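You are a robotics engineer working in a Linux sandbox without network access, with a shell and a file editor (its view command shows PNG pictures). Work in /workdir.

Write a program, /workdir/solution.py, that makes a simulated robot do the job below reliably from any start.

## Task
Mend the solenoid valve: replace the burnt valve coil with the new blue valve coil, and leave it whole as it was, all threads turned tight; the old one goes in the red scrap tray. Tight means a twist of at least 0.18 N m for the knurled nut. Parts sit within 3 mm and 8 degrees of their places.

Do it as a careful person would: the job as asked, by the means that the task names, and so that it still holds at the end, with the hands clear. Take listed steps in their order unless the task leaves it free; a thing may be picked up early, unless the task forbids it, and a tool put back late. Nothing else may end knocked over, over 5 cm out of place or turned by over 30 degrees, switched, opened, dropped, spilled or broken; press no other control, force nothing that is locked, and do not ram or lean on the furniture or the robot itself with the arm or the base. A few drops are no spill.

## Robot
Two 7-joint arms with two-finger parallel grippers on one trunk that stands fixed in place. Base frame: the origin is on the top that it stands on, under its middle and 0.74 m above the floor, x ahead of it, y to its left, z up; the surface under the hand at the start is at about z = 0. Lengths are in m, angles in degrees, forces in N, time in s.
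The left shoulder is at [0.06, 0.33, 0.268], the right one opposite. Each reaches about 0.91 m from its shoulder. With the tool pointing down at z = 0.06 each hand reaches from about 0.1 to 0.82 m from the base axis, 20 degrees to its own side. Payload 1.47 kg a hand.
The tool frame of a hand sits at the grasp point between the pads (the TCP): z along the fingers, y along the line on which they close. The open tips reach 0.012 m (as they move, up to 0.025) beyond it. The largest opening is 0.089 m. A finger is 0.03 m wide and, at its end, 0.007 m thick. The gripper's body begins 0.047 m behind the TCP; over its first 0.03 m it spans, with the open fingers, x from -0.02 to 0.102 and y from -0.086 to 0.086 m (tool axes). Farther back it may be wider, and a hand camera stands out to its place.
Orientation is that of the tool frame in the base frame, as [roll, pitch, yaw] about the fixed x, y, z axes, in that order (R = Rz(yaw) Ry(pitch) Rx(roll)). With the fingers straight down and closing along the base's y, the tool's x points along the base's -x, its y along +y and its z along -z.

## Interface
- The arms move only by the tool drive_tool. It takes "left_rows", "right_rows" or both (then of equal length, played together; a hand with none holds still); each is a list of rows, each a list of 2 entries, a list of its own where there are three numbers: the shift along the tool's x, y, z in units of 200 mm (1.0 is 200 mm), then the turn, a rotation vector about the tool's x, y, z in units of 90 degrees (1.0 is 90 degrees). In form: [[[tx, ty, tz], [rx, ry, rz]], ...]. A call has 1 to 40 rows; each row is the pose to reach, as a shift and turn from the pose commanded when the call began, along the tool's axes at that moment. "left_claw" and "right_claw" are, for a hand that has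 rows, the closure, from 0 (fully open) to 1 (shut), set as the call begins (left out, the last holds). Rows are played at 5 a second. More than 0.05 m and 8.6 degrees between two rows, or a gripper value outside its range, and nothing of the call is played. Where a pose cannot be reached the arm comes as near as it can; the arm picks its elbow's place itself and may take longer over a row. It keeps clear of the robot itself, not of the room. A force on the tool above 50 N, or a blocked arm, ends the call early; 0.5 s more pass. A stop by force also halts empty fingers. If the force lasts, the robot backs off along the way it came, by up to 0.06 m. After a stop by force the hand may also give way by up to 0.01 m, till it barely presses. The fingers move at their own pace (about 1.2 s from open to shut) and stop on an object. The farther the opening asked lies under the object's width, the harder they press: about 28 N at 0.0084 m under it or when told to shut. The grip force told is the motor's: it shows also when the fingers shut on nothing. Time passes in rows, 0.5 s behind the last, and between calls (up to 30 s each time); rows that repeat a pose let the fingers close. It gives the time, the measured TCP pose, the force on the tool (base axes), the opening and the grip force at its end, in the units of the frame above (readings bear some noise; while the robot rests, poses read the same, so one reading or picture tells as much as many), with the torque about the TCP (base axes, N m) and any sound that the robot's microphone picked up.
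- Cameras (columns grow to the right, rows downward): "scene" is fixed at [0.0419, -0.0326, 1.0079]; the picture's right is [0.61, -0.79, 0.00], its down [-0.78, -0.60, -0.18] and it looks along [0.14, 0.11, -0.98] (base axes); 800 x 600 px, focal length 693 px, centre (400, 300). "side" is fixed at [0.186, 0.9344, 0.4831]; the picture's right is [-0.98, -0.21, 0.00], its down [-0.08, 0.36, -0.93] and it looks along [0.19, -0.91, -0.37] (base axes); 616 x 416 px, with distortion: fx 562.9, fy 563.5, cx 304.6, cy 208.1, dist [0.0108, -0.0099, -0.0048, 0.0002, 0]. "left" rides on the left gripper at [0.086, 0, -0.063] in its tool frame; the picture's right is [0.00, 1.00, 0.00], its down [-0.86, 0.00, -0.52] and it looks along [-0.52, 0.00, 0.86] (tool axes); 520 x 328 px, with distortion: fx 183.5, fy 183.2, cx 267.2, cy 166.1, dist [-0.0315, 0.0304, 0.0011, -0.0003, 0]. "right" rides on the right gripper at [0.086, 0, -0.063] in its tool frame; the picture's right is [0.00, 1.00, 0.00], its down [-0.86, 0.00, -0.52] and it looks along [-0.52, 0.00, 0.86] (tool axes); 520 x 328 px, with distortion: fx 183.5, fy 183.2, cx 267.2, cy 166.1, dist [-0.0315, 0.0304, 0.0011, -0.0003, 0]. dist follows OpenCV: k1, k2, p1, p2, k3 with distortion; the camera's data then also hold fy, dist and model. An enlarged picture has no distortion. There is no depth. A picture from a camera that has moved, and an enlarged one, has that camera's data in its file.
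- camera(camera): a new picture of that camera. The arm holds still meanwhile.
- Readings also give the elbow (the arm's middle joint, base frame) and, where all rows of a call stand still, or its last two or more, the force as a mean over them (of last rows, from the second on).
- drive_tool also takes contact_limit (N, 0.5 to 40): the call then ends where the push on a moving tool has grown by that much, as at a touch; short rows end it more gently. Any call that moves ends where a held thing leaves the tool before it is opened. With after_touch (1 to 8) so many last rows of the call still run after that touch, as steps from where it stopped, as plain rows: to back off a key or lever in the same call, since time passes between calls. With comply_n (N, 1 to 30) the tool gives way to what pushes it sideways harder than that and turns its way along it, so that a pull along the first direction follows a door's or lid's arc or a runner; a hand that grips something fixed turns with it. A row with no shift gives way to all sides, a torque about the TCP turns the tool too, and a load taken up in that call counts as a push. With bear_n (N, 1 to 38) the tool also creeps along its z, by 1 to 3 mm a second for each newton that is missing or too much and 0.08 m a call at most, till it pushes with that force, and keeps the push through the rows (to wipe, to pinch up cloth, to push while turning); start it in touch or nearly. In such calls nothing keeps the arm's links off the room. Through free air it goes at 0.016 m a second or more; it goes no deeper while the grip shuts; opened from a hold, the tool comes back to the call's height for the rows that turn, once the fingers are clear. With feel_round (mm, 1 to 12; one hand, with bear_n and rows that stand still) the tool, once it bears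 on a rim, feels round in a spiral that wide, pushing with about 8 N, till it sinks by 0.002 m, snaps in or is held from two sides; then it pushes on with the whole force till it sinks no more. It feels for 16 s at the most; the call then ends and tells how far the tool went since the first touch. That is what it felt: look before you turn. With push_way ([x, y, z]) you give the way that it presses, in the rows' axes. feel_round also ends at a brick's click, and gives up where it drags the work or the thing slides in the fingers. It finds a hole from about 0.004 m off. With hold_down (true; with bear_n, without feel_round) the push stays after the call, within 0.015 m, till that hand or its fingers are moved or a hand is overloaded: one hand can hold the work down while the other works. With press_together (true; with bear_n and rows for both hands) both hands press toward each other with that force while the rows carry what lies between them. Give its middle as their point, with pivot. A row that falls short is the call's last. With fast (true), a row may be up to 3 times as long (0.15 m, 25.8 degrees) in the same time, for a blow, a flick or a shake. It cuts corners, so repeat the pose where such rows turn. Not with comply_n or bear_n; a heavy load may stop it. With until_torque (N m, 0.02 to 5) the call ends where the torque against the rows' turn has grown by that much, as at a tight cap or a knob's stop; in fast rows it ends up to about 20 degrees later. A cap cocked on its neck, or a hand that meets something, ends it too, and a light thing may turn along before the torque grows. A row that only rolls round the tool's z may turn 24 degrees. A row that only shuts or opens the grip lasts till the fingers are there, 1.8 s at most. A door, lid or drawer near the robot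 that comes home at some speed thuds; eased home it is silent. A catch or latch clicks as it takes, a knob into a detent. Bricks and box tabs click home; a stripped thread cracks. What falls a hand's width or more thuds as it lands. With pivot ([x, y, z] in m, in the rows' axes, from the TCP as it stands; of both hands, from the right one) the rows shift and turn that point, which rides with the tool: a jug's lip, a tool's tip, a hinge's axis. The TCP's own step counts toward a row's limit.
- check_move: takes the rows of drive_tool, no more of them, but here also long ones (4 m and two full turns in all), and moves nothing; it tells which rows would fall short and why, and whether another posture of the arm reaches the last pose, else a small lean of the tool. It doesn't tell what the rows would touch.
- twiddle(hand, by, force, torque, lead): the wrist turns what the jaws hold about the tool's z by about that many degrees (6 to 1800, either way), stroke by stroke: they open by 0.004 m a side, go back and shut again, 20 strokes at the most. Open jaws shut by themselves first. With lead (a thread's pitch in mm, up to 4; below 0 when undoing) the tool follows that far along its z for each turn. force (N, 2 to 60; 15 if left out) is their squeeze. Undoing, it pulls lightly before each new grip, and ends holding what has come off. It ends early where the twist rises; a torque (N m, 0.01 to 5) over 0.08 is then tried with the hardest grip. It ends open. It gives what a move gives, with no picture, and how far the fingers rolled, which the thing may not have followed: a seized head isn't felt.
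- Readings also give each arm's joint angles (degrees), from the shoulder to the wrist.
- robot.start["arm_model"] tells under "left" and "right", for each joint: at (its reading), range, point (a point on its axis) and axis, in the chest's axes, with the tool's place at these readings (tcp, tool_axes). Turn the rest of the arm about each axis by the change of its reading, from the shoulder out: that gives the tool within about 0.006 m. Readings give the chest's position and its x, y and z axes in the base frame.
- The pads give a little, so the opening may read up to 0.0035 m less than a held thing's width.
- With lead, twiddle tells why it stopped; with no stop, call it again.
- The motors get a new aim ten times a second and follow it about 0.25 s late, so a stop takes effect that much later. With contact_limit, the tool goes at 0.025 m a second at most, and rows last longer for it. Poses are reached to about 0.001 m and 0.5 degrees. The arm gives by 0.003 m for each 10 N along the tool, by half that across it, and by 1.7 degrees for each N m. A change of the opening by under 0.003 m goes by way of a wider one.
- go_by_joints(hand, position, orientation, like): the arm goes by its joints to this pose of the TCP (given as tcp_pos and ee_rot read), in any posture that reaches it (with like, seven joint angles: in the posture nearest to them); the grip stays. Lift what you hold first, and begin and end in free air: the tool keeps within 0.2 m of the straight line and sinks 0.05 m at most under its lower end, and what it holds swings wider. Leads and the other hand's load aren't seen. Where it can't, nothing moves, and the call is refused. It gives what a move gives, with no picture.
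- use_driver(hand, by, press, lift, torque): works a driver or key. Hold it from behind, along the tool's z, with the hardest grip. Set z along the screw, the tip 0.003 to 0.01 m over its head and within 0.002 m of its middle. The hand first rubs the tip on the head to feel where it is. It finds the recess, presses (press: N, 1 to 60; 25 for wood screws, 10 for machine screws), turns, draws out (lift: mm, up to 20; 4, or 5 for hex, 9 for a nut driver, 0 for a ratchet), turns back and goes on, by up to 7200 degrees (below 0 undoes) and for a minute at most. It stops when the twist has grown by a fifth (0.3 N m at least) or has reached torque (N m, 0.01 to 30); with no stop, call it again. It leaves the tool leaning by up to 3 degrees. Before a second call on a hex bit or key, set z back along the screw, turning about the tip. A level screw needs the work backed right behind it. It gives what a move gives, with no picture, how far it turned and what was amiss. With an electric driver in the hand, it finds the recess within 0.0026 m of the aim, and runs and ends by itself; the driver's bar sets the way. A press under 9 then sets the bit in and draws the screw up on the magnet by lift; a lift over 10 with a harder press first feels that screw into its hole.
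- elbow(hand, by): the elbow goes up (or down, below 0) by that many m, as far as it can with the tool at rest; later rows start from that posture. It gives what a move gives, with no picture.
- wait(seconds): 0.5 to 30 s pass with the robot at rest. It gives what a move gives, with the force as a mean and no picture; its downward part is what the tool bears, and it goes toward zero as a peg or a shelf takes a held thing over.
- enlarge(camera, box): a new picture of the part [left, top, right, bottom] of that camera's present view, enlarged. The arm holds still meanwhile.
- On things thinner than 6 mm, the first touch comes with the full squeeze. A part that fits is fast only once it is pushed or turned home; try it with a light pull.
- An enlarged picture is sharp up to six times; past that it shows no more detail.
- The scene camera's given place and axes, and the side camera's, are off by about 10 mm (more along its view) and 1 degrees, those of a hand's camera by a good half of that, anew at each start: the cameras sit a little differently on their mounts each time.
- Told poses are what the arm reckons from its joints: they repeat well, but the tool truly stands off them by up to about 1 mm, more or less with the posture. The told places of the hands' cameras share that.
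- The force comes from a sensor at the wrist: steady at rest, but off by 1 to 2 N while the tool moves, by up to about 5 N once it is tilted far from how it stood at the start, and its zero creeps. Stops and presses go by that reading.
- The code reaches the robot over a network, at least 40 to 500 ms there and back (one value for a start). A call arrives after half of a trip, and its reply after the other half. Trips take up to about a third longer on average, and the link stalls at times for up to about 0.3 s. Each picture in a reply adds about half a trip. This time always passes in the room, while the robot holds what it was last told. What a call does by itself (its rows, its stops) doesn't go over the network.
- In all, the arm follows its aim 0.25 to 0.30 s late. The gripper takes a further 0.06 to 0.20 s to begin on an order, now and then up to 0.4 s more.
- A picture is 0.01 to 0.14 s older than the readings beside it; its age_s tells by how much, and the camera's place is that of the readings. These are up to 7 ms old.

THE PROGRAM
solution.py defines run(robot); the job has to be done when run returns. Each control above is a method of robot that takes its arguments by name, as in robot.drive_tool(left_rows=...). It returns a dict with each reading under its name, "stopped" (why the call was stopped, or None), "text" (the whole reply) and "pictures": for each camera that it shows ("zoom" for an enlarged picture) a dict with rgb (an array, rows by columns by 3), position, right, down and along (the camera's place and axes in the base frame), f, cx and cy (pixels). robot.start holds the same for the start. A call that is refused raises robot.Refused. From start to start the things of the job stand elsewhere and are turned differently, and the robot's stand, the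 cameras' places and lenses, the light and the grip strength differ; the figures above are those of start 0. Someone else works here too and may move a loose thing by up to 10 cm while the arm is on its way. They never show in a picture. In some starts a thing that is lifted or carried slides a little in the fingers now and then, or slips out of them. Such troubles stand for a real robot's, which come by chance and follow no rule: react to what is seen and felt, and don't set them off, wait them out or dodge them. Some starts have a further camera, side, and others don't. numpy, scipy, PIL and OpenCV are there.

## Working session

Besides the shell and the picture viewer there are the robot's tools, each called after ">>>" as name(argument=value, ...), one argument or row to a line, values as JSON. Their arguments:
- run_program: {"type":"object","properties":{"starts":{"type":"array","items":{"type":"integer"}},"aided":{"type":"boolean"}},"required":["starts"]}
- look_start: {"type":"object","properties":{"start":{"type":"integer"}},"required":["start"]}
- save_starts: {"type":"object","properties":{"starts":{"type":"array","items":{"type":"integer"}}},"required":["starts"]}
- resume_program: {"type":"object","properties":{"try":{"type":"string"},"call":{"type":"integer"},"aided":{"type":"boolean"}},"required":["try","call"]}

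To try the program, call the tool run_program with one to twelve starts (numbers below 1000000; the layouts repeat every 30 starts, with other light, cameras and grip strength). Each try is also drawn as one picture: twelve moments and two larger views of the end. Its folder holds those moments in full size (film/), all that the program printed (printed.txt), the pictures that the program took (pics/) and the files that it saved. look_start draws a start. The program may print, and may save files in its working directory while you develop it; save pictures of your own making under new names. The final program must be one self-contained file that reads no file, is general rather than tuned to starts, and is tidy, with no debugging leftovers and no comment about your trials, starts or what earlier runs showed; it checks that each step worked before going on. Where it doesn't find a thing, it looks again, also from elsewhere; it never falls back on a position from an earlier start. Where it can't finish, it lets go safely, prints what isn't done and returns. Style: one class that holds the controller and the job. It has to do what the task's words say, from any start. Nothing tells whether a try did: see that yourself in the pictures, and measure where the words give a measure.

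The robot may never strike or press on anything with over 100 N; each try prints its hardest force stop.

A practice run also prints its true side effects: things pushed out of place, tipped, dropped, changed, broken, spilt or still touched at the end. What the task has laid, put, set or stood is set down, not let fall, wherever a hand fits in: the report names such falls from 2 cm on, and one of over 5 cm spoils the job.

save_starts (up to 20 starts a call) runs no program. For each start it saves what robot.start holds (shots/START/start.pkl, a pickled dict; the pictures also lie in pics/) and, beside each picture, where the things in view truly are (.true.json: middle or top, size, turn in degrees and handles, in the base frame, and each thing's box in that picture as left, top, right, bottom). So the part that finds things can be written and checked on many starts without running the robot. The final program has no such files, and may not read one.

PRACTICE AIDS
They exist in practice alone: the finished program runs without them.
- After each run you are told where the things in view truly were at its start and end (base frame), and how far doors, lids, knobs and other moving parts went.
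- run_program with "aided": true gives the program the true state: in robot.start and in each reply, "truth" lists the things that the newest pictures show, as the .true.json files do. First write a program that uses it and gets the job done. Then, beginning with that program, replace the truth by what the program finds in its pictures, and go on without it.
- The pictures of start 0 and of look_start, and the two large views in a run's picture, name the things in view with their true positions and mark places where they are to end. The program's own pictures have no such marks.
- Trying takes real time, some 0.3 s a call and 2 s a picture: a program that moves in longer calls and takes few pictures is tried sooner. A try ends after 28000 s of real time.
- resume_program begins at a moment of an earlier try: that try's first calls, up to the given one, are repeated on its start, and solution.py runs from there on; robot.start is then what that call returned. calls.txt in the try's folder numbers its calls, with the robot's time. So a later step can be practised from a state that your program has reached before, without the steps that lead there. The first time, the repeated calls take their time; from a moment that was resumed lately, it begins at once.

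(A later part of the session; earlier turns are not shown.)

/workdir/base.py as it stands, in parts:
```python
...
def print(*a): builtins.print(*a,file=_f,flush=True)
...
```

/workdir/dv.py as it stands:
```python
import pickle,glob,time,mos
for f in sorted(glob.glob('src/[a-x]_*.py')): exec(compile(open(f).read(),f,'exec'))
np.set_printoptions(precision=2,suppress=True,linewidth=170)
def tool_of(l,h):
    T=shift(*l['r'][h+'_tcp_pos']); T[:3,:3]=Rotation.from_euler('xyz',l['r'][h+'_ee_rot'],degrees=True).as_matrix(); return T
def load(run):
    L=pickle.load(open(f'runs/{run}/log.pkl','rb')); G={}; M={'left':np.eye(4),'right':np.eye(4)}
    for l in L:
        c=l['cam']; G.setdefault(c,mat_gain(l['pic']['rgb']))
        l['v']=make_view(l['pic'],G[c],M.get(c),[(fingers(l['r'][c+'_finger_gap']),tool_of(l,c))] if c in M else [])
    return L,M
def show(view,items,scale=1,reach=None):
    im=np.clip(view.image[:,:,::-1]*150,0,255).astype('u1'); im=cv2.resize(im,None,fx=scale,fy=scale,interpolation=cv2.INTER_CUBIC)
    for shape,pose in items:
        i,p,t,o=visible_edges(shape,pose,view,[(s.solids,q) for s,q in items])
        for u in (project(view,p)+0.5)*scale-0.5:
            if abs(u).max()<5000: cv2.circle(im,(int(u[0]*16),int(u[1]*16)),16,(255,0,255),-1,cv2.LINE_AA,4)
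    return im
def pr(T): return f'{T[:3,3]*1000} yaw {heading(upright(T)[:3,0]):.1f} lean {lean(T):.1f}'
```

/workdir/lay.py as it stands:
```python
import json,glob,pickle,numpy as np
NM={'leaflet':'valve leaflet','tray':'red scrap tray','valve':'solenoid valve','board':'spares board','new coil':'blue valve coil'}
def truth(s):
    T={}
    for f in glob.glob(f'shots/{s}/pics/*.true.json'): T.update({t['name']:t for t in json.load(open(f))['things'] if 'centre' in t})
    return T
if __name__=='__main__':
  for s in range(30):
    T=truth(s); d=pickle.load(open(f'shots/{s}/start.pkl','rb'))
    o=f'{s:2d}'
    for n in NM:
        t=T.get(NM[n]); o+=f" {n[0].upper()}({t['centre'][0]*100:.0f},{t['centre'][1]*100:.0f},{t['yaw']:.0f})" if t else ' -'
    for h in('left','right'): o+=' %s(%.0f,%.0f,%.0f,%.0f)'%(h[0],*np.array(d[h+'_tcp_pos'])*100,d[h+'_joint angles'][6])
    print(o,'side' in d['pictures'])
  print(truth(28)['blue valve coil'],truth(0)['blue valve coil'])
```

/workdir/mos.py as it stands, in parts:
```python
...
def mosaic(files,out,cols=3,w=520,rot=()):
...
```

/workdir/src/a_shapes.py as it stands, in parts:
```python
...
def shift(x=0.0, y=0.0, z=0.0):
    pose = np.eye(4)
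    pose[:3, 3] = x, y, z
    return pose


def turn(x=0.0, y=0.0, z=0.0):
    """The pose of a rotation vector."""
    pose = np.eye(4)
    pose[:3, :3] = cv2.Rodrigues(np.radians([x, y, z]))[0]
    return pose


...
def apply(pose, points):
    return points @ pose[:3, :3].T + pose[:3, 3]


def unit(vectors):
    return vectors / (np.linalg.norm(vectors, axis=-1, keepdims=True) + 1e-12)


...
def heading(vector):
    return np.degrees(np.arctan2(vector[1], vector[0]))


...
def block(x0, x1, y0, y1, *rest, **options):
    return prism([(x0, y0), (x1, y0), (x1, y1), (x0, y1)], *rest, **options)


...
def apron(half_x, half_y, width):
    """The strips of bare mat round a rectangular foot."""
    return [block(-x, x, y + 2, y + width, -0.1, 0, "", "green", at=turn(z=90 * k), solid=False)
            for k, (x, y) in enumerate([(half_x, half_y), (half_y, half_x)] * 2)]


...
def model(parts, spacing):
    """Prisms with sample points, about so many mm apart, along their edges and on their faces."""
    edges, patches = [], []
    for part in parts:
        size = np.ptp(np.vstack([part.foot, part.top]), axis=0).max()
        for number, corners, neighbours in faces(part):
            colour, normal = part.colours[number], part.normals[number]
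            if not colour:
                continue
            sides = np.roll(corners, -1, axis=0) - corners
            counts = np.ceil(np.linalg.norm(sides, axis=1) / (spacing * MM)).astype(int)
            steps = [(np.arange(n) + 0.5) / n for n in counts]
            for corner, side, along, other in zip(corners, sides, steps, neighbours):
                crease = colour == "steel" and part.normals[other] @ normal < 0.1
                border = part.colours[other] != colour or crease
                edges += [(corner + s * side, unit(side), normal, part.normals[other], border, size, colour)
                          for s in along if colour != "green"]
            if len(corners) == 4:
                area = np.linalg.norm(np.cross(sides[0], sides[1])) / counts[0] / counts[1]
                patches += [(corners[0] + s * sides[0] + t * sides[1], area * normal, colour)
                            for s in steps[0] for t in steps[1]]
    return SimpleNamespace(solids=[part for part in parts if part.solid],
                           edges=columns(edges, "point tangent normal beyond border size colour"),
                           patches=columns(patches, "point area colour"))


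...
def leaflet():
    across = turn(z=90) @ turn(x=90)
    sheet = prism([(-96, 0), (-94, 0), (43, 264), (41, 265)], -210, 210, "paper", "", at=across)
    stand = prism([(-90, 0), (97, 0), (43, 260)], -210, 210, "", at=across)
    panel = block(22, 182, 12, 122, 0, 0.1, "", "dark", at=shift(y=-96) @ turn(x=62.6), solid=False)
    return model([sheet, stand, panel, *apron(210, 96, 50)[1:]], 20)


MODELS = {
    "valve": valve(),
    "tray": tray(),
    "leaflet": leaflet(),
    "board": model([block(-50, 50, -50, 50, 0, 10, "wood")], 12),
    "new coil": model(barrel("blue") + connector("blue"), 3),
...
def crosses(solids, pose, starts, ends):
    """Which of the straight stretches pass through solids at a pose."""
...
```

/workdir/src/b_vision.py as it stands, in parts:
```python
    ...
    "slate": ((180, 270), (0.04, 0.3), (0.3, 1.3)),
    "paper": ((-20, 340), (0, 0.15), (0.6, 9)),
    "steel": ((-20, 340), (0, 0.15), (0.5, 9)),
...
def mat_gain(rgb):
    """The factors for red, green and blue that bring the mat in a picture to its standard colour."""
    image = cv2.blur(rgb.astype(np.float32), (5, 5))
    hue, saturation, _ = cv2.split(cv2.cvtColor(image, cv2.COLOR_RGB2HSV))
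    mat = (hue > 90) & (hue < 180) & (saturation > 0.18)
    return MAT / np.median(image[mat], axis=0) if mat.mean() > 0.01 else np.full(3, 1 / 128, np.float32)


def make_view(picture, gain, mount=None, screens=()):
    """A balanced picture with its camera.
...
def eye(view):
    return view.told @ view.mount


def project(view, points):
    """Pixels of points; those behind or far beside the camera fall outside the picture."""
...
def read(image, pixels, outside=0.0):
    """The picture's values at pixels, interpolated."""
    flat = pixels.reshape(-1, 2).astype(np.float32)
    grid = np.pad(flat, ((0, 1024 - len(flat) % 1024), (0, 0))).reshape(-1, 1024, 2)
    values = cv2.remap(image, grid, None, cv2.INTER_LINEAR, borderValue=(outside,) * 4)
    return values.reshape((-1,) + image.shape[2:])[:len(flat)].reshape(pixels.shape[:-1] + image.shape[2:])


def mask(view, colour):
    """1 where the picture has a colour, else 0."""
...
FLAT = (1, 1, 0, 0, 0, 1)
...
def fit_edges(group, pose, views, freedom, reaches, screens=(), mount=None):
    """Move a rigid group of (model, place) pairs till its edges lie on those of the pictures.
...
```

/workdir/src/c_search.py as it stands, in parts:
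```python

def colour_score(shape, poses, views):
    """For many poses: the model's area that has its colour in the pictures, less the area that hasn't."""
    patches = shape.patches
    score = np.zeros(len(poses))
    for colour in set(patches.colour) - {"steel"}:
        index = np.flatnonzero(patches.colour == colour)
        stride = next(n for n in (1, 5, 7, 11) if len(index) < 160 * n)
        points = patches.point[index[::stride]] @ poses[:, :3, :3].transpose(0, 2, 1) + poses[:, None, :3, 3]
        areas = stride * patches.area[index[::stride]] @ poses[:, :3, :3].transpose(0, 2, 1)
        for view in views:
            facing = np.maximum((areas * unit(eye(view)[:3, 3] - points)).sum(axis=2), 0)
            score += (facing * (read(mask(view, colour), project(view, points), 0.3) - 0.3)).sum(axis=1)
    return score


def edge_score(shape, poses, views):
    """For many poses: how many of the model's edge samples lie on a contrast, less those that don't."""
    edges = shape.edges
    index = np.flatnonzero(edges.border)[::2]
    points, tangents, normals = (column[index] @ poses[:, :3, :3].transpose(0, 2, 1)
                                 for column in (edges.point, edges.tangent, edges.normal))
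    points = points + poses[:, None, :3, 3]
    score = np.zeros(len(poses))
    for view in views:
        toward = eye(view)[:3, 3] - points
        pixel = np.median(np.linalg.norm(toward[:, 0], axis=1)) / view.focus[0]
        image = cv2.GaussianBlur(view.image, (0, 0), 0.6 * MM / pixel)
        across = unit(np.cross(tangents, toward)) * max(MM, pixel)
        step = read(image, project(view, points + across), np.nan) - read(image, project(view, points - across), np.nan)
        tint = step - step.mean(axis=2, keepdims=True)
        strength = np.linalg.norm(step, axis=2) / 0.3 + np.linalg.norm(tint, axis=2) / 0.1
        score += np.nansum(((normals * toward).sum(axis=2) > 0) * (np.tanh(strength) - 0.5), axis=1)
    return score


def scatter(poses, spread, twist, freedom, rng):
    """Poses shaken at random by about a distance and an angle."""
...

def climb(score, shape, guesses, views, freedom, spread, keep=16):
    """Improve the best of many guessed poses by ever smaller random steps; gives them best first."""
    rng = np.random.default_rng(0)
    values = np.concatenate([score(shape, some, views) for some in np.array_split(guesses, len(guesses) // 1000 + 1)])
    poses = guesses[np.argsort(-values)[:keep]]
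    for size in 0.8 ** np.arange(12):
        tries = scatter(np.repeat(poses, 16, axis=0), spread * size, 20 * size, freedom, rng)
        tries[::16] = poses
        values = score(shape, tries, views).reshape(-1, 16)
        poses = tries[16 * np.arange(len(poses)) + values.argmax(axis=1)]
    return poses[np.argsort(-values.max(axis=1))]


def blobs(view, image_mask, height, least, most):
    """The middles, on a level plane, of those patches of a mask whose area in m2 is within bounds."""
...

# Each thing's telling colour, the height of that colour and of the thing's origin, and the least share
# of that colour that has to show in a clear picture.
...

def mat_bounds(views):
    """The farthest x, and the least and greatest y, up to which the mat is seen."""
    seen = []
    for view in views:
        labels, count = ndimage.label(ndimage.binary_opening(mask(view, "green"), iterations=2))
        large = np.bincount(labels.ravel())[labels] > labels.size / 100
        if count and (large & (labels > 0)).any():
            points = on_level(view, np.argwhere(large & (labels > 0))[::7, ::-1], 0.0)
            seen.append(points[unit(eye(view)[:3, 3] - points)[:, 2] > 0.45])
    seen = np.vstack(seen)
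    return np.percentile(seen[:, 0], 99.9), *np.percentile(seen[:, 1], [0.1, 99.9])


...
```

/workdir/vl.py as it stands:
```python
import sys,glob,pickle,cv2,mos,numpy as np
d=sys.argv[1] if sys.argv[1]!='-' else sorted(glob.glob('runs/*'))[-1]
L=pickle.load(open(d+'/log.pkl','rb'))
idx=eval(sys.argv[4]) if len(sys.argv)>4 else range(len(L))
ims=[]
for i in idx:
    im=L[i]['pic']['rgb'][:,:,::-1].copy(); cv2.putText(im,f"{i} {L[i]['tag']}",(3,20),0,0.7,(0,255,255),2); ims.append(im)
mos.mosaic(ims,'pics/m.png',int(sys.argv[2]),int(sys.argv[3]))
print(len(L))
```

View /workdir/pics/m.png

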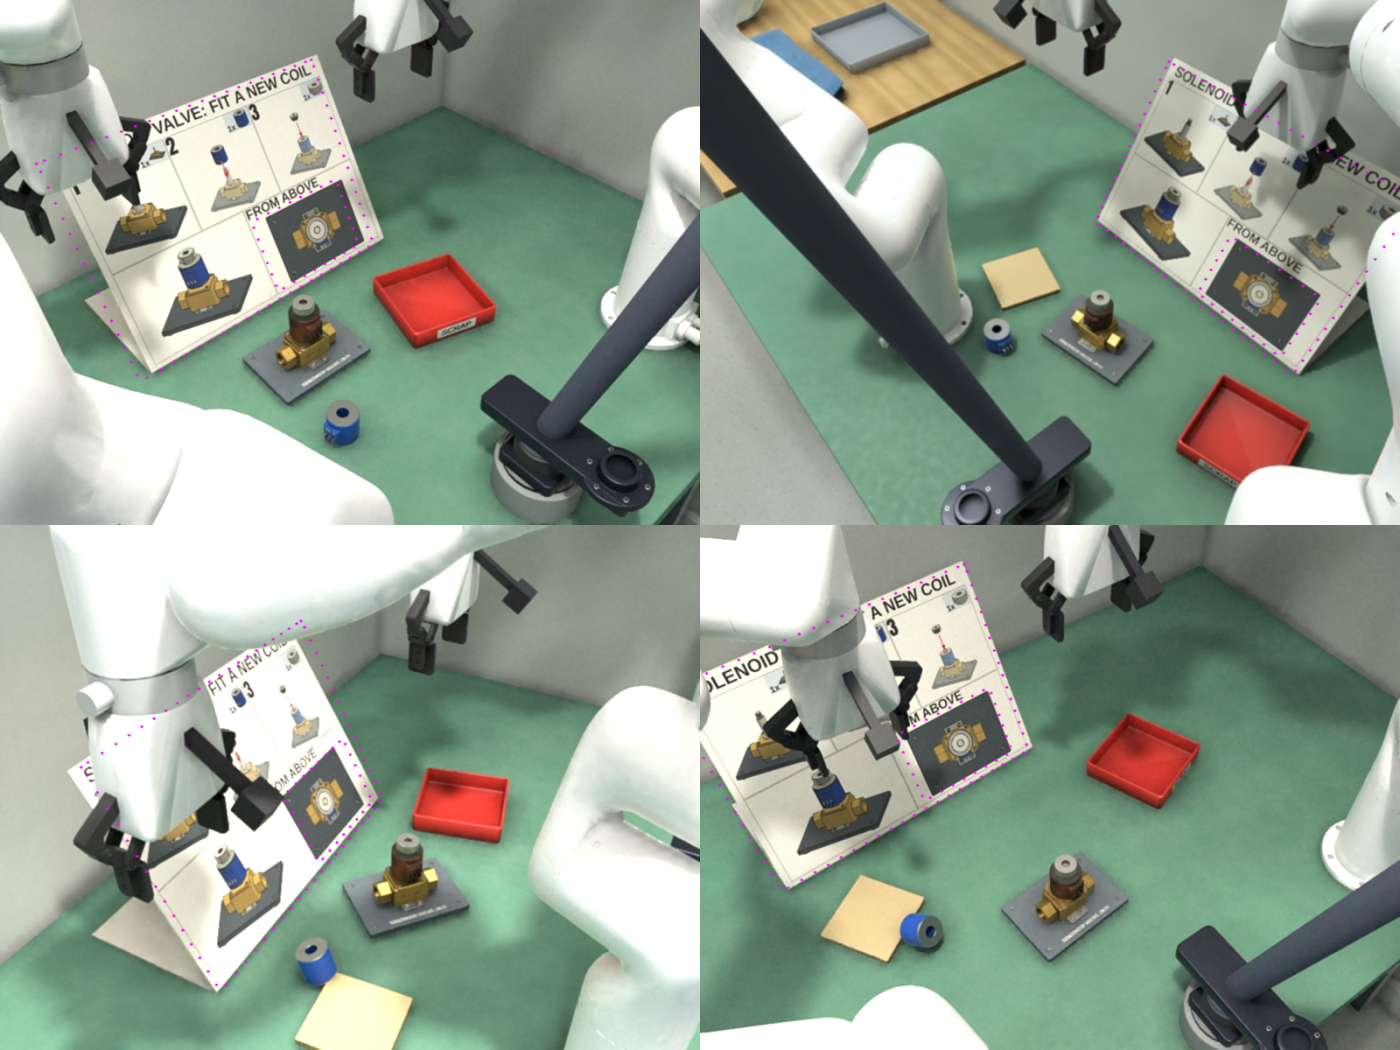

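```bash
cd /workdir && sed -i 's/block(22, 182, 12, 122, 0, 0.1/block(32, 178, 12, 118, 0, 0.1/' src/a_shapes.py && python3 - <<'E'
s=open('src/a_shapes.py').read()
s=s.replace('for s in along if colour != "green"]','for s in along if colour not in ("green", "dark")]')
open('src/a_shapes.py','w').write(s)
s=open('src/b_vision.py').read()
s=s.replace('''    "paper": ((-20, 340), (0, 0.15), (0.6, 9)),''','''    "paper": ((-20, 340), (0, 0.18), (0.8, 9)),
    "dark": ((-20, 340), (0, 0.2), (0.1, 0.8)),''')
open('src/b_vision.py','w').write(s)
s=open('src/c_search.py').read()
a=s.index('def colour_score'); b=s.index('def edge_score')
s=s[:a]+'''def colour_score(shape, poses, views):
    """For many poses: the model's area that has its colour in the pictures, less the area that hasn't.

    Mat in a thing's place counts doubly against it, as it can't be something that hides the thing.
    """
    patches = shape.patches
    score = np.zeros(len(poses))
    for colour in sorted(set(patches.colour)):
        index = np.flatnonzero(patches.colour == colour)
        stride = next(n for n in (1, 5, 7, 11) if len(index) < 160 * n)
        points = patches.point[index[::stride]] @ poses[:, :3, :3].transpose(0, 2, 1) + poses[:, None, :3, 3]
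        areas = stride * patches.area[index[::stride]] @ poses[:, :3, :3].transpose(0, 2, 1)
        for view in views:
            evidence = mask(view, colour) - 0.3 - 0.4 * (colour != "green") * mask(view, "green")
            facing = np.maximum((areas * unit(eye(view)[:3, 3] - points)).sum(axis=2), 0)
            score += (facing * read(evidence, project(view, points))).sum(axis=1)
    return score


'''+s[b:]
a=s.index("# Each thing's telling"); b=s.index('def mat_bounds')
s=s[:a]+'''# Each thing's telling colour, and about how high above the mat that colour shows.
LOOKS = {
    "tray": ("red", 0.015), "valve": ("brass", 0.035), "board": ("wood", 0.01),
    "new coil": ("blue", 0.02), "old coil": ("brown", 0.02), "nut": ("steel", 0.015),
}


def spot_leaflet(views):
    """The pose of the leaflet, which stands somewhere ahead and faces the robot."""
    grid = itertools.product(np.arange(0.35, 0.75, 0.025), np.arange(-0.5, 0.51, 0.05), range(-120, -59, 12))
    guesses = np.array([shift(x, y) @ turn(z=yaw) for x, y, yaw in grid])
    return climb(colour_score, MODELS["leaflet"], guesses, views, FLAT, 0.02, 6)[0]


def spot(name, view, allowed):
    """The pose of a thing that stands flat on the mat, from one picture, and the share of its edges met."""
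    colour, height = LOOKS[name]
    places = blobs(view, mask(view, colour), height, 6e-5, 1.0)
    places = places[allowed(view, places)]
    if not len(places):
        return None, 0.0
    rng = np.random.default_rng(0)
    guesses = np.array([shift(x, y) for x, y, _ in places])[rng.integers(len(places), size=1500)]
    poses = climb(colour_score, MODELS[name], scatter(guesses, 0.02, 180, FLAT, rng), [view], FLAT, 0.01, 15)
    return fit_edges([(MODELS[name], np.eye(4))], poses[0], [view], FLAT, [8, 5, 4])


'''+s[b:]
s=s.replace('freedom, spread, keep=16):','freedom, spread, twist, keep=12):').replace('spread * size, 20 * size','spread * size, twist * size')
open('src/c_search.py','w').write(s)
E
cat > t2.py <<'E'
from dv import *
from lay import truth,NM
import sys
def test(s,vs,cams):
    T=truth(s%30)
    B=mat_bounds(vs); o=f'{s}'; t0=time.time()
    def err(n,P):
        if P is None or NM[n] not in T: return '-'
        t=T[NM[n]]; per={'leaflet':360,'valve':180}.get(n,90)
        return f"{np.linalg.norm(P[:2,3]-t['centre'][:2])*1000:.0f}/{(heading(P[:3,0])-t['yaw']+per/2)%per-per/2:.0f}"
    Lf=spot_leaflet(vs); o+=' L '+err('leaflet',Lf)
    ok=lambda v,p:(p[:,0]>0.03)&(p[:,0]<B[0])&(p[:,1]>B[1])&(p[:,1]<B[2])&~crosses(MODELS['leaflet'].solids,Lf,p,eye(v)[:3,3])
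    for n in('valve','tray','board'):
        o+=' | '+n[0]
        for v in vs:
            P,q=spot(n,v,ok); o+=f' {err(n,P)}({q*100:.0f})'
    print(o,'%.0fs'%(time.time()-t0))
if sys.argv[1]=='a':
  for r in sorted(glob.glob('runs/00[89]*')):
    L,M=load(r[5:]); test(int(r.split('start')[1]),[l['v'] for l in L if l['tag']=='survey'],0)
else:
  for s in range(30):
    d=pickle.load(open(f'shots/{s}/start.pkl','rb'))
    test(s,[make_view(p,mat_gain(p['rgb'])) for c,p in d['pictures'].items()],0)
E
python3 t2.py a
```

```text
0 L 9/-0 | v 9/0(44) 26/0(49) 16/-0(45) 26/1(42) | t 3/-2(80) 12/0(78) 16/-0(84) 24/2(57) | b 3/1(97) 23/-1(100) 18/0(100) 15/0(100) 2s
1 L 3/0 | v 6/-3(47) 9/-1(35) 32/-1(39) 1/-0(50) | t -(65) -(59) -(92) -(88) | b 9/0(89) 3/-0(100) 237/19(71) 0/0(100) 2s
18 L 5/0 | v 8/-0(48) 6/-0(42) 5/0(50) 6/-1(33) | t 8/-2(70) 4/-0(87) 46/29(7) 9/-2(78) | b 8/0(100) 10/1(100) 3/1(97) 5/-0(100) 2s
2 L 7/-1 | v 10/0(43) 8/1(48) 16/-0(41) 3/-0(41) | t 9/0(85) 2/-2(62) 16/-0(84) 9/0(68) | b 7/1(92) 7/3(100) 20/0(71) 3/0(100) 2s
21 L 120/-57 | v 7/1(48) 12/-0(52) 9/1(46) 19/-1(42) | t 14/1(82) 12/0(80) 9/1(64) 26/-0(38) | b 4/0(97) 29/-1(90) 6/1(84) 21/-1(97) 2s
26 L 1/-1 | v 16/0(44) 7/-0(51) 5/-0(38) 5/1(49) | t 6/1(81) 2/-0(100) 8/-1(88) 4/0(76) | b 8/0(95) 5/-1(100) 6/-1(84) 7/0(100) 2s
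28 L 15/-1 | v 3/-1(44) 13/0(43) 5/-0(43) 23/2(43) | t 13/-1(73) 18/1(79) 6/2(67) 19/1(74) | b 6/0(100) 34/1(82) 34/-34(37) 14/0(100) 2s
29 L 74/-34 | v 14/1(46) 25/-1(46) 22/0(39) 23/-0(41) | t 13/-1(88) 6/-0(75) 28/1(82) 27/4(62) | b 11/-1(92) 22/45(58) 20/0(92) 14/1(92) 2s
27 L 11/-2 | v 11/0(47) 2/1(43) 15/-0(47) 11/2(40) | t 17/0(84) 2/0(100) 17/-1(73) 25/2(58) | b 8/-1(100) 7/-1(100) 240/-45(26) 14/1(100) 2s
```

```bash
cd /workdir && python3 t2.py b | cut -d'|' -f1,2; cat > t3.py <<'E'
from dv import *
ims=[]
for r in('008_start21','008_start29'):
    L,M=load(r); vs=[l['v'] for l in L if l['tag']=='survey']; P=spot_leaflet(vs)
    for v in vs: ims.append(show(v,[(MODELS['leaflet'],P)],1))
    for v in vs: ims.append((np.dstack([mask(v,'paper'),mask(v,'green'),mask(v,'dark')])*255).astype('u1'))
mos.mosaic(ims,'pics/m.png',4,360)
E
python3 t3.py
```

```text
0 L 8/0 | v 16/-0(47) -(0) -(0) 22/1(46) 
1 L 0/-1 | v 37/-5(22) -(0) -(0) 1/0(50) 
2 L 0/-0 | v 16/0(43) -(0) 9/0(44) 3/-0(41) 
3 L 9/-0 | v 26/1(35) 10/-1(49) 4/1(44) 10/1(33) 
4 L 10/3 | v 15/1(43) -(0) 822/-75(39) 11/1(39) 
5 L 3/0 | v 5/-1(46) 6/0(41) 3/1(46) 27/-1(37) 
6 L 9/-1 | v 14/1(40) 5/0(42) 7/0(50) 32/-2(26) 
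7 L 12/-1 | v 40/-1(47) 4/0(49) 5/0(65) 13/-4(42) 
8 L 8/0 | v 11/-1(48) 36/90(36) 6/1(41) 38/1(41) 
9 L 5/0 | v 19/0(40) -(0) 16/1(43) 12/0(41) 
10 L 13/1 | v 20/1(49) -(0) 5/0(72) 19/0(34) 
11 L 6/1 | v 12/0(44) -(0) 5/0(70) 14/1(29) 
12 L 423/-3 | v 20/0(51) 268/-38(19) 210/-3(0) 10/1(34) 
13 L 2/-1 | v 19/1(38) 1/0(39) 5/0(44) 50/-0(40) 
14 L 5/0 | v 31/3(37) 14/-1(44) 5/-0(47) 18/3(28) 
15 L 286/-35 | v 20/-0(50) 10/-0(32) 696/-87(33) 11/-1(36) 
16 L 3/-1 | v 21/0(50) 10/0(38) 9/1(37) 28/0(44) 
17 L 8/-0 | v 20/1(39) 2/-0(45) 2/0(43) 18/2(33) 
18 L 4/0 | v 5/0(50) -(0) 8/-0(44) 6/-1(35) 
19 L 257/-24 | v 12/-1(46) 388/27(20) 3/0(55) 56/2(31) 
20 L 14/0 | v 766/1(0) 8/0(37) 2/-0(46) 37/2(36) 
21 L 4/0 | v 9/1(44) 4/-0(45) 6/1(49) 19/-1(44) 
22 L 17/3 | v 12/0(42) -(0) -(0) 8/-0(34) 
23 L 7/1 | v 16/0(47) 6/0(41) 4/1(50) 33/3(40) 
24 L 30/-0 | v 33/-0(38) 4/0(47) 6/0(52) 8/0(36) 
25 L 4/-2 | v 23/-1(51) 6/0(36) 11/1(48) 16/0(35) 
26 L 12/-1 | v 5/-0(38) 7/1(50) 809/65(0) 5/0(49) 
27 L 7/1 | v 15/0(48) 3/0(40) 7/0(42) 10/2(43) 
28 L 15/-1 | v 5/-0(50) 27/90(32) 768/30(37) 23/2(41) 
29 L 1/-1 | v 21/0(42) -(0) 13/-2(72) 23/0(41) 
```

View /workdir/pics/m.png

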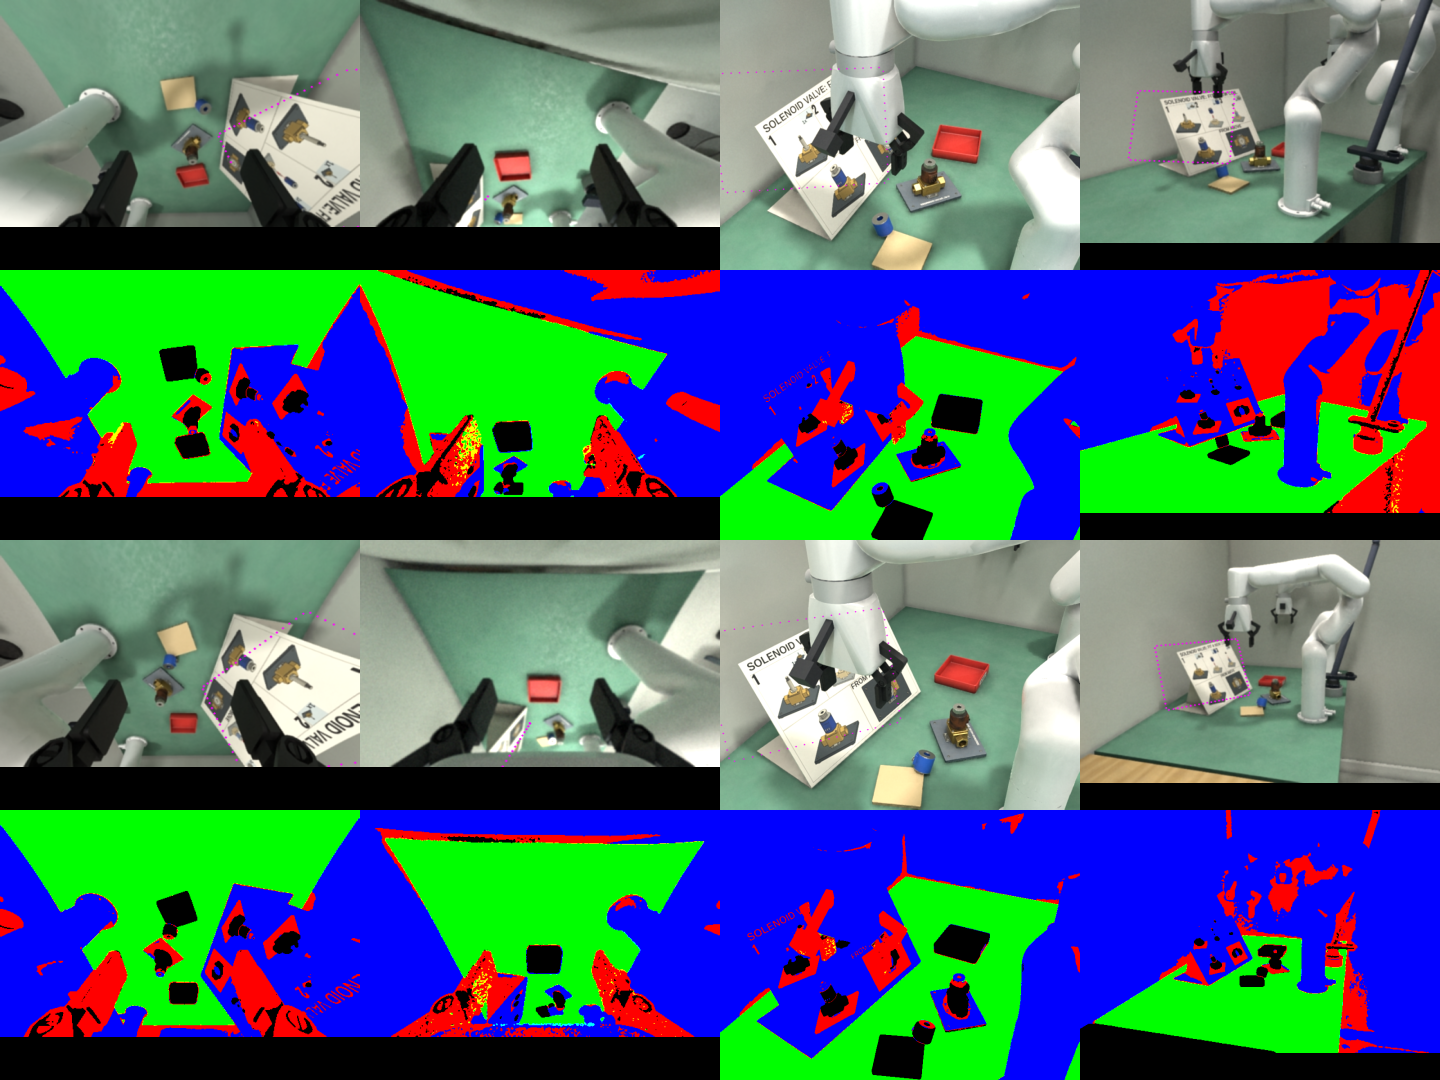

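```bash
cd /workdir && cat > t3.py <<'E'
from dv import *
from lay import truth
ims=[]
for s in(27,21,28,2,5,8,13,16,24):
    d=pickle.load(open(f'shots/{s}/start.pkl','rb')); t=truth(s)['valve leaflet']; P=shift(*t['centre'][:2])@turn(z=t['yaw'])
    p=d['pictures']['scene' if s in(27,21,28) else 'side']; v=make_view(p,mat_gain(p['rgb']))
    P,q=fit_edges([(MODELS['leaflet'],np.eye(4))],P,[v],(1,1,1,0,0,1),[30,20,10,5])
    X,Y=np.meshgrid(np.arange(-210,210),np.arange(300,0,-1)); g=apply(P@shift(y=-.096)@turn(x=62.6),np.dstack([X,Y,0*X])*MM)
    im=np.clip(read(v.image,project(v,g))[:,:,::-1]*150,0,255).astype('u1')
    im[::50]=(255,0,255); im[:,10::50]=(255,0,255); ims.append(im)
mos.mosaic(ims,'pics/m.png',3,420)
E
python3 t3.py
```

```text
(no output)
```

View /workdir/pics/m.png

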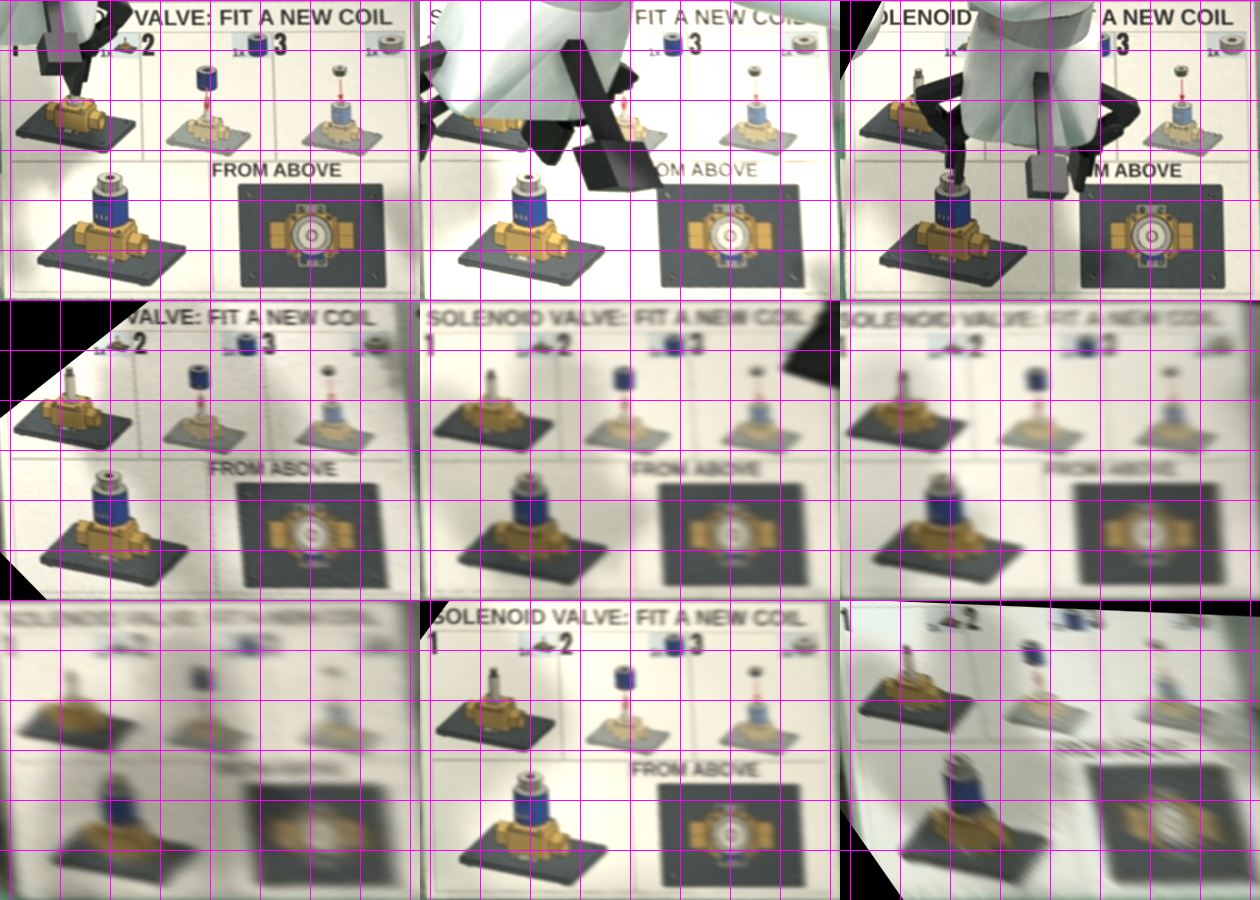

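```bash
cd /workdir && python3 - <<'E'
s=open('src/a_shapes.py').read()
a=s.index('    panel = block(32'); b=s.index('MODELS = {')
s=s[:a]+'''    drawings = {"dark": [(30, 174, 12, 116), (-160, -40, 20, 50), (-185, -85, 148, 172)],
                "brass": [(60, 144, 48, 80), (-135, -65, 42, 76), (-165, -105, 168, 198)]}
    printed = [block(*box, 0, 0.1, "", colour, at=shift(y=-96) @ turn(x=62.6), solid=False)
               for colour, boxes in drawings.items() for box in boxes]
    return model([sheet, stand, *printed, *apron(210, 96, 50)[1:]], 20)


'''+s[b:]
s=s.replace('for s in along if colour not in ("green", "dark")]','for s in along if colour != "green"]')
s=s.replace('''            if len(corners) == 4:
''','''            if len(corners) == 4 and (part.solid or normal[2] > 0):
''')
open('src/a_shapes.py','w').write(s)
s=open('src/c_search.py').read()
s=s.replace('''            evidence = mask(view, colour) - 0.3 - 0.4 * (colour != "green") * mask(view, "green")
''','')
s=s.replace('read(evidence, project','read(evidence(view, colour), project')
s=s.replace('''def colour_score(shape, poses, views):
    """For many poses: the model's area that has its colour in the pictures, less the area that hasn't.

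    Mat in a thing's place counts doubly against it, as it can't be something that hides the thing.
    """''','''def evidence(view, colour):
    """How much each pixel speaks for a face of a colour. Bare mat speaks most against it."""
    if colour == "paper":
        return -mask(view, "green")
    return mask(view, colour) - 0.3 - 0.4 * (colour != "green") * mask(view, "green")


def colour_score(shape, poses, views):
    """For many poses: the evidence in the pictures, summed over the faces that they show."""''')
open('src/c_search.py','w').write(s)
s=open('src/b_vision.py').read()
s=s.replace('''    "paper": ((-20, 340), (0, 0.18), (0.8, 9)),
''','')
open('src/b_vision.py','w').write(s)
E
python3 t2.py a | cut -d'|' -f1 | tr '\n' ' '; python3 t2.py b | cut -d'|' -f1 | tr '\n' ' '
```

```text
0 L 7/-0  1 L 7/-0  18 L 4/0  2 L 12/1  21 L 10/-1  26 L 4/1  28 L 9/-0  29 L 6/-1  27 L 7/-1  0 L 2/-1  1 L 1/-1  2 L 5/1  3 L 11/-1  4 L 10/-1  5 L 5/1  6 L 5/-0  7 L 8/0  8 L 19/0  9 L 5/-0  10 L 7/0  11 L 3/-1  12 L 8/1  13 L 9/2  14 L 3/-1  15 L 6/1  16 L 5/-0  17 L 7/-0  18 L 5/-0  19 L 4/-0  20 L 5/0  21 L 8/-1  22 L 5/-1  23 L 6/1  24 L 4/-0  25 L 5/0  26 L 4/0  27 L 10/0  28 L 5/0  29 L 2/-1  
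```

```bash
cd /workdir && python3 - <<'E'
import pickle
for r in('004','006','007'):
    L=pickle.load(open(f'runs/{r}_start4/log.pkl','rb')); print(r,[(i,l['tag'],l['cam'][:2]) for i,l in enumerate(L)])
E
python3 vl.py runs/007_start4 4 420; grep -h "as much" -B2 runs/007_start4/out.txt | cut -c1-170 | grep -v TEXT | head -12
```

```text
004 [(0, '', 'ri'), (1, '', 'ri'), (2, '', 'ri'), (3, '', 'si'), (4, '', 'ri'), (5, '', 'si'), (6, '', 'ri'), (7, '', 'si'), (8, '', 'ri'), (9, '', 'si'), (10, '', 'ri'), (11, '', 'si'), (12, '', 'ri'), (13, '', 'si'), (14, '', 'sc'), (15, '', 'ri'), (16, '', 'si'), (17, '', 'sc'), (18, '', 'ri'), (19, '', 'si'), (20, '', 'sc')]
006 [(0, '', 'si'), (1, '', 'si'), (2, '', 'si'), (3, '', 'ri'), (4, '', 'sc'), (5, '', 'ri'), (6, '', 'ri'), (7, '', 'ri'), (8, '', 'ri'), (9, '', 'si'), (10, '', 'sc')]
007 [(0, '', 'ri'), (1, '', 'ri'), (2, '', 'ri'), (3, '', 'ri'), (4, '', 'si'), (5, '', 'ri'), (6, '', 'ri'), (7, '', 'ri'), (8, '', 'si'), (9, '', 'si'), (10, '', 'si'), (11, '', 'si')]
12
move 229.5 [0.2439, -0.1426, 0.1454] [180.0, -0.3, -178.4] F [1.0, 0.8, -1.4] T [-0.11, 0.16, 0.0] gap 0.0399 27.5 q [35.2, -37.4, 10.6, 163.3, 8.2, 54.2, -142.8] stop No
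move 230.7 [0.2441, -0.1427, 0.0502] [180.0, -0.3, -178.4] F [0.6, 0.5, -1.2] T [-0.08, 0.12, 0.0] gap 0.0399 27.7 q [35.4, -18.7, 12.2, 170.1, 8.6, 28.7, -142.1] stop No
move 233.1 [0.2437, -0.1431, 0.0364] [180.0, -0.3, -178.4] F [0.7, 0.6, 0.0] T [-0.15, 0.12, -0.01] gap 0.0399 28.5 q [35.2, -14.9, 12.5, 170.5, 8.2, 24.5, -141.8] stop s
--
move 248.2 [0.2092, 0.0442, 0.1375] [-179.7, 0.3, 165.9] F [0.8, 0.8, 0.2] T [-0.12, 0.15, 0.0] gap 0.0 20.2 q [48.8, -5.4, 19.5, 138.7, 2.1, 46.7, -99.2] stop None
{'name': 'blue valve coil', 'centre': [0.286, 0.185, 0.019], 'size': [0.04, 0.047, 0.038], 'yaw': -38.0, 'tilt': 0, 'foot_top_z': [0.0, 0.038]}
move 250.9 [0.2093, 0.0442, 0.1212] [-179.7, 0.2, 165.9] F [0.6, 0.4, 0.9] T [-0.11, 0.14, 0.0] gap 0.0 20.5 q [48.6, -3.4, 19.7, 139.7, 1.2, 43.8, -98.5] stop stopped in
--
{'name': 'blue valve coil', 'centre': [0.286, 0.185, 0.019], 'size': [0.04, 0.047, 0.038], 'yaw': -38.0, 'tilt': 0, 'foot_top_z': [0.0, 0.038]}
move 269.1 [0.208, 0.0488, 0.1214] [-179.7, 0.3, 165.9] F [1.1, 0.5, 0.7] T [-0.11, 0.13, -0.01] gap 0.0 21.3 q [48.5, -2.7, 20.3, 138.9, 0.9, 43.8, -97.8] stop stopped i
--
move 279.9 [0.2076, 0.0434, 0.1487] [179.9, -0.2, 180.0] F [0.8, 1.0, 0.2] T [-0.15, 0.14, -0.01] gap 0.0273 27.2 q [48.1, -7.1, 20.1, 138.3, 3.5, 48.4, -114.4] stop None
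```

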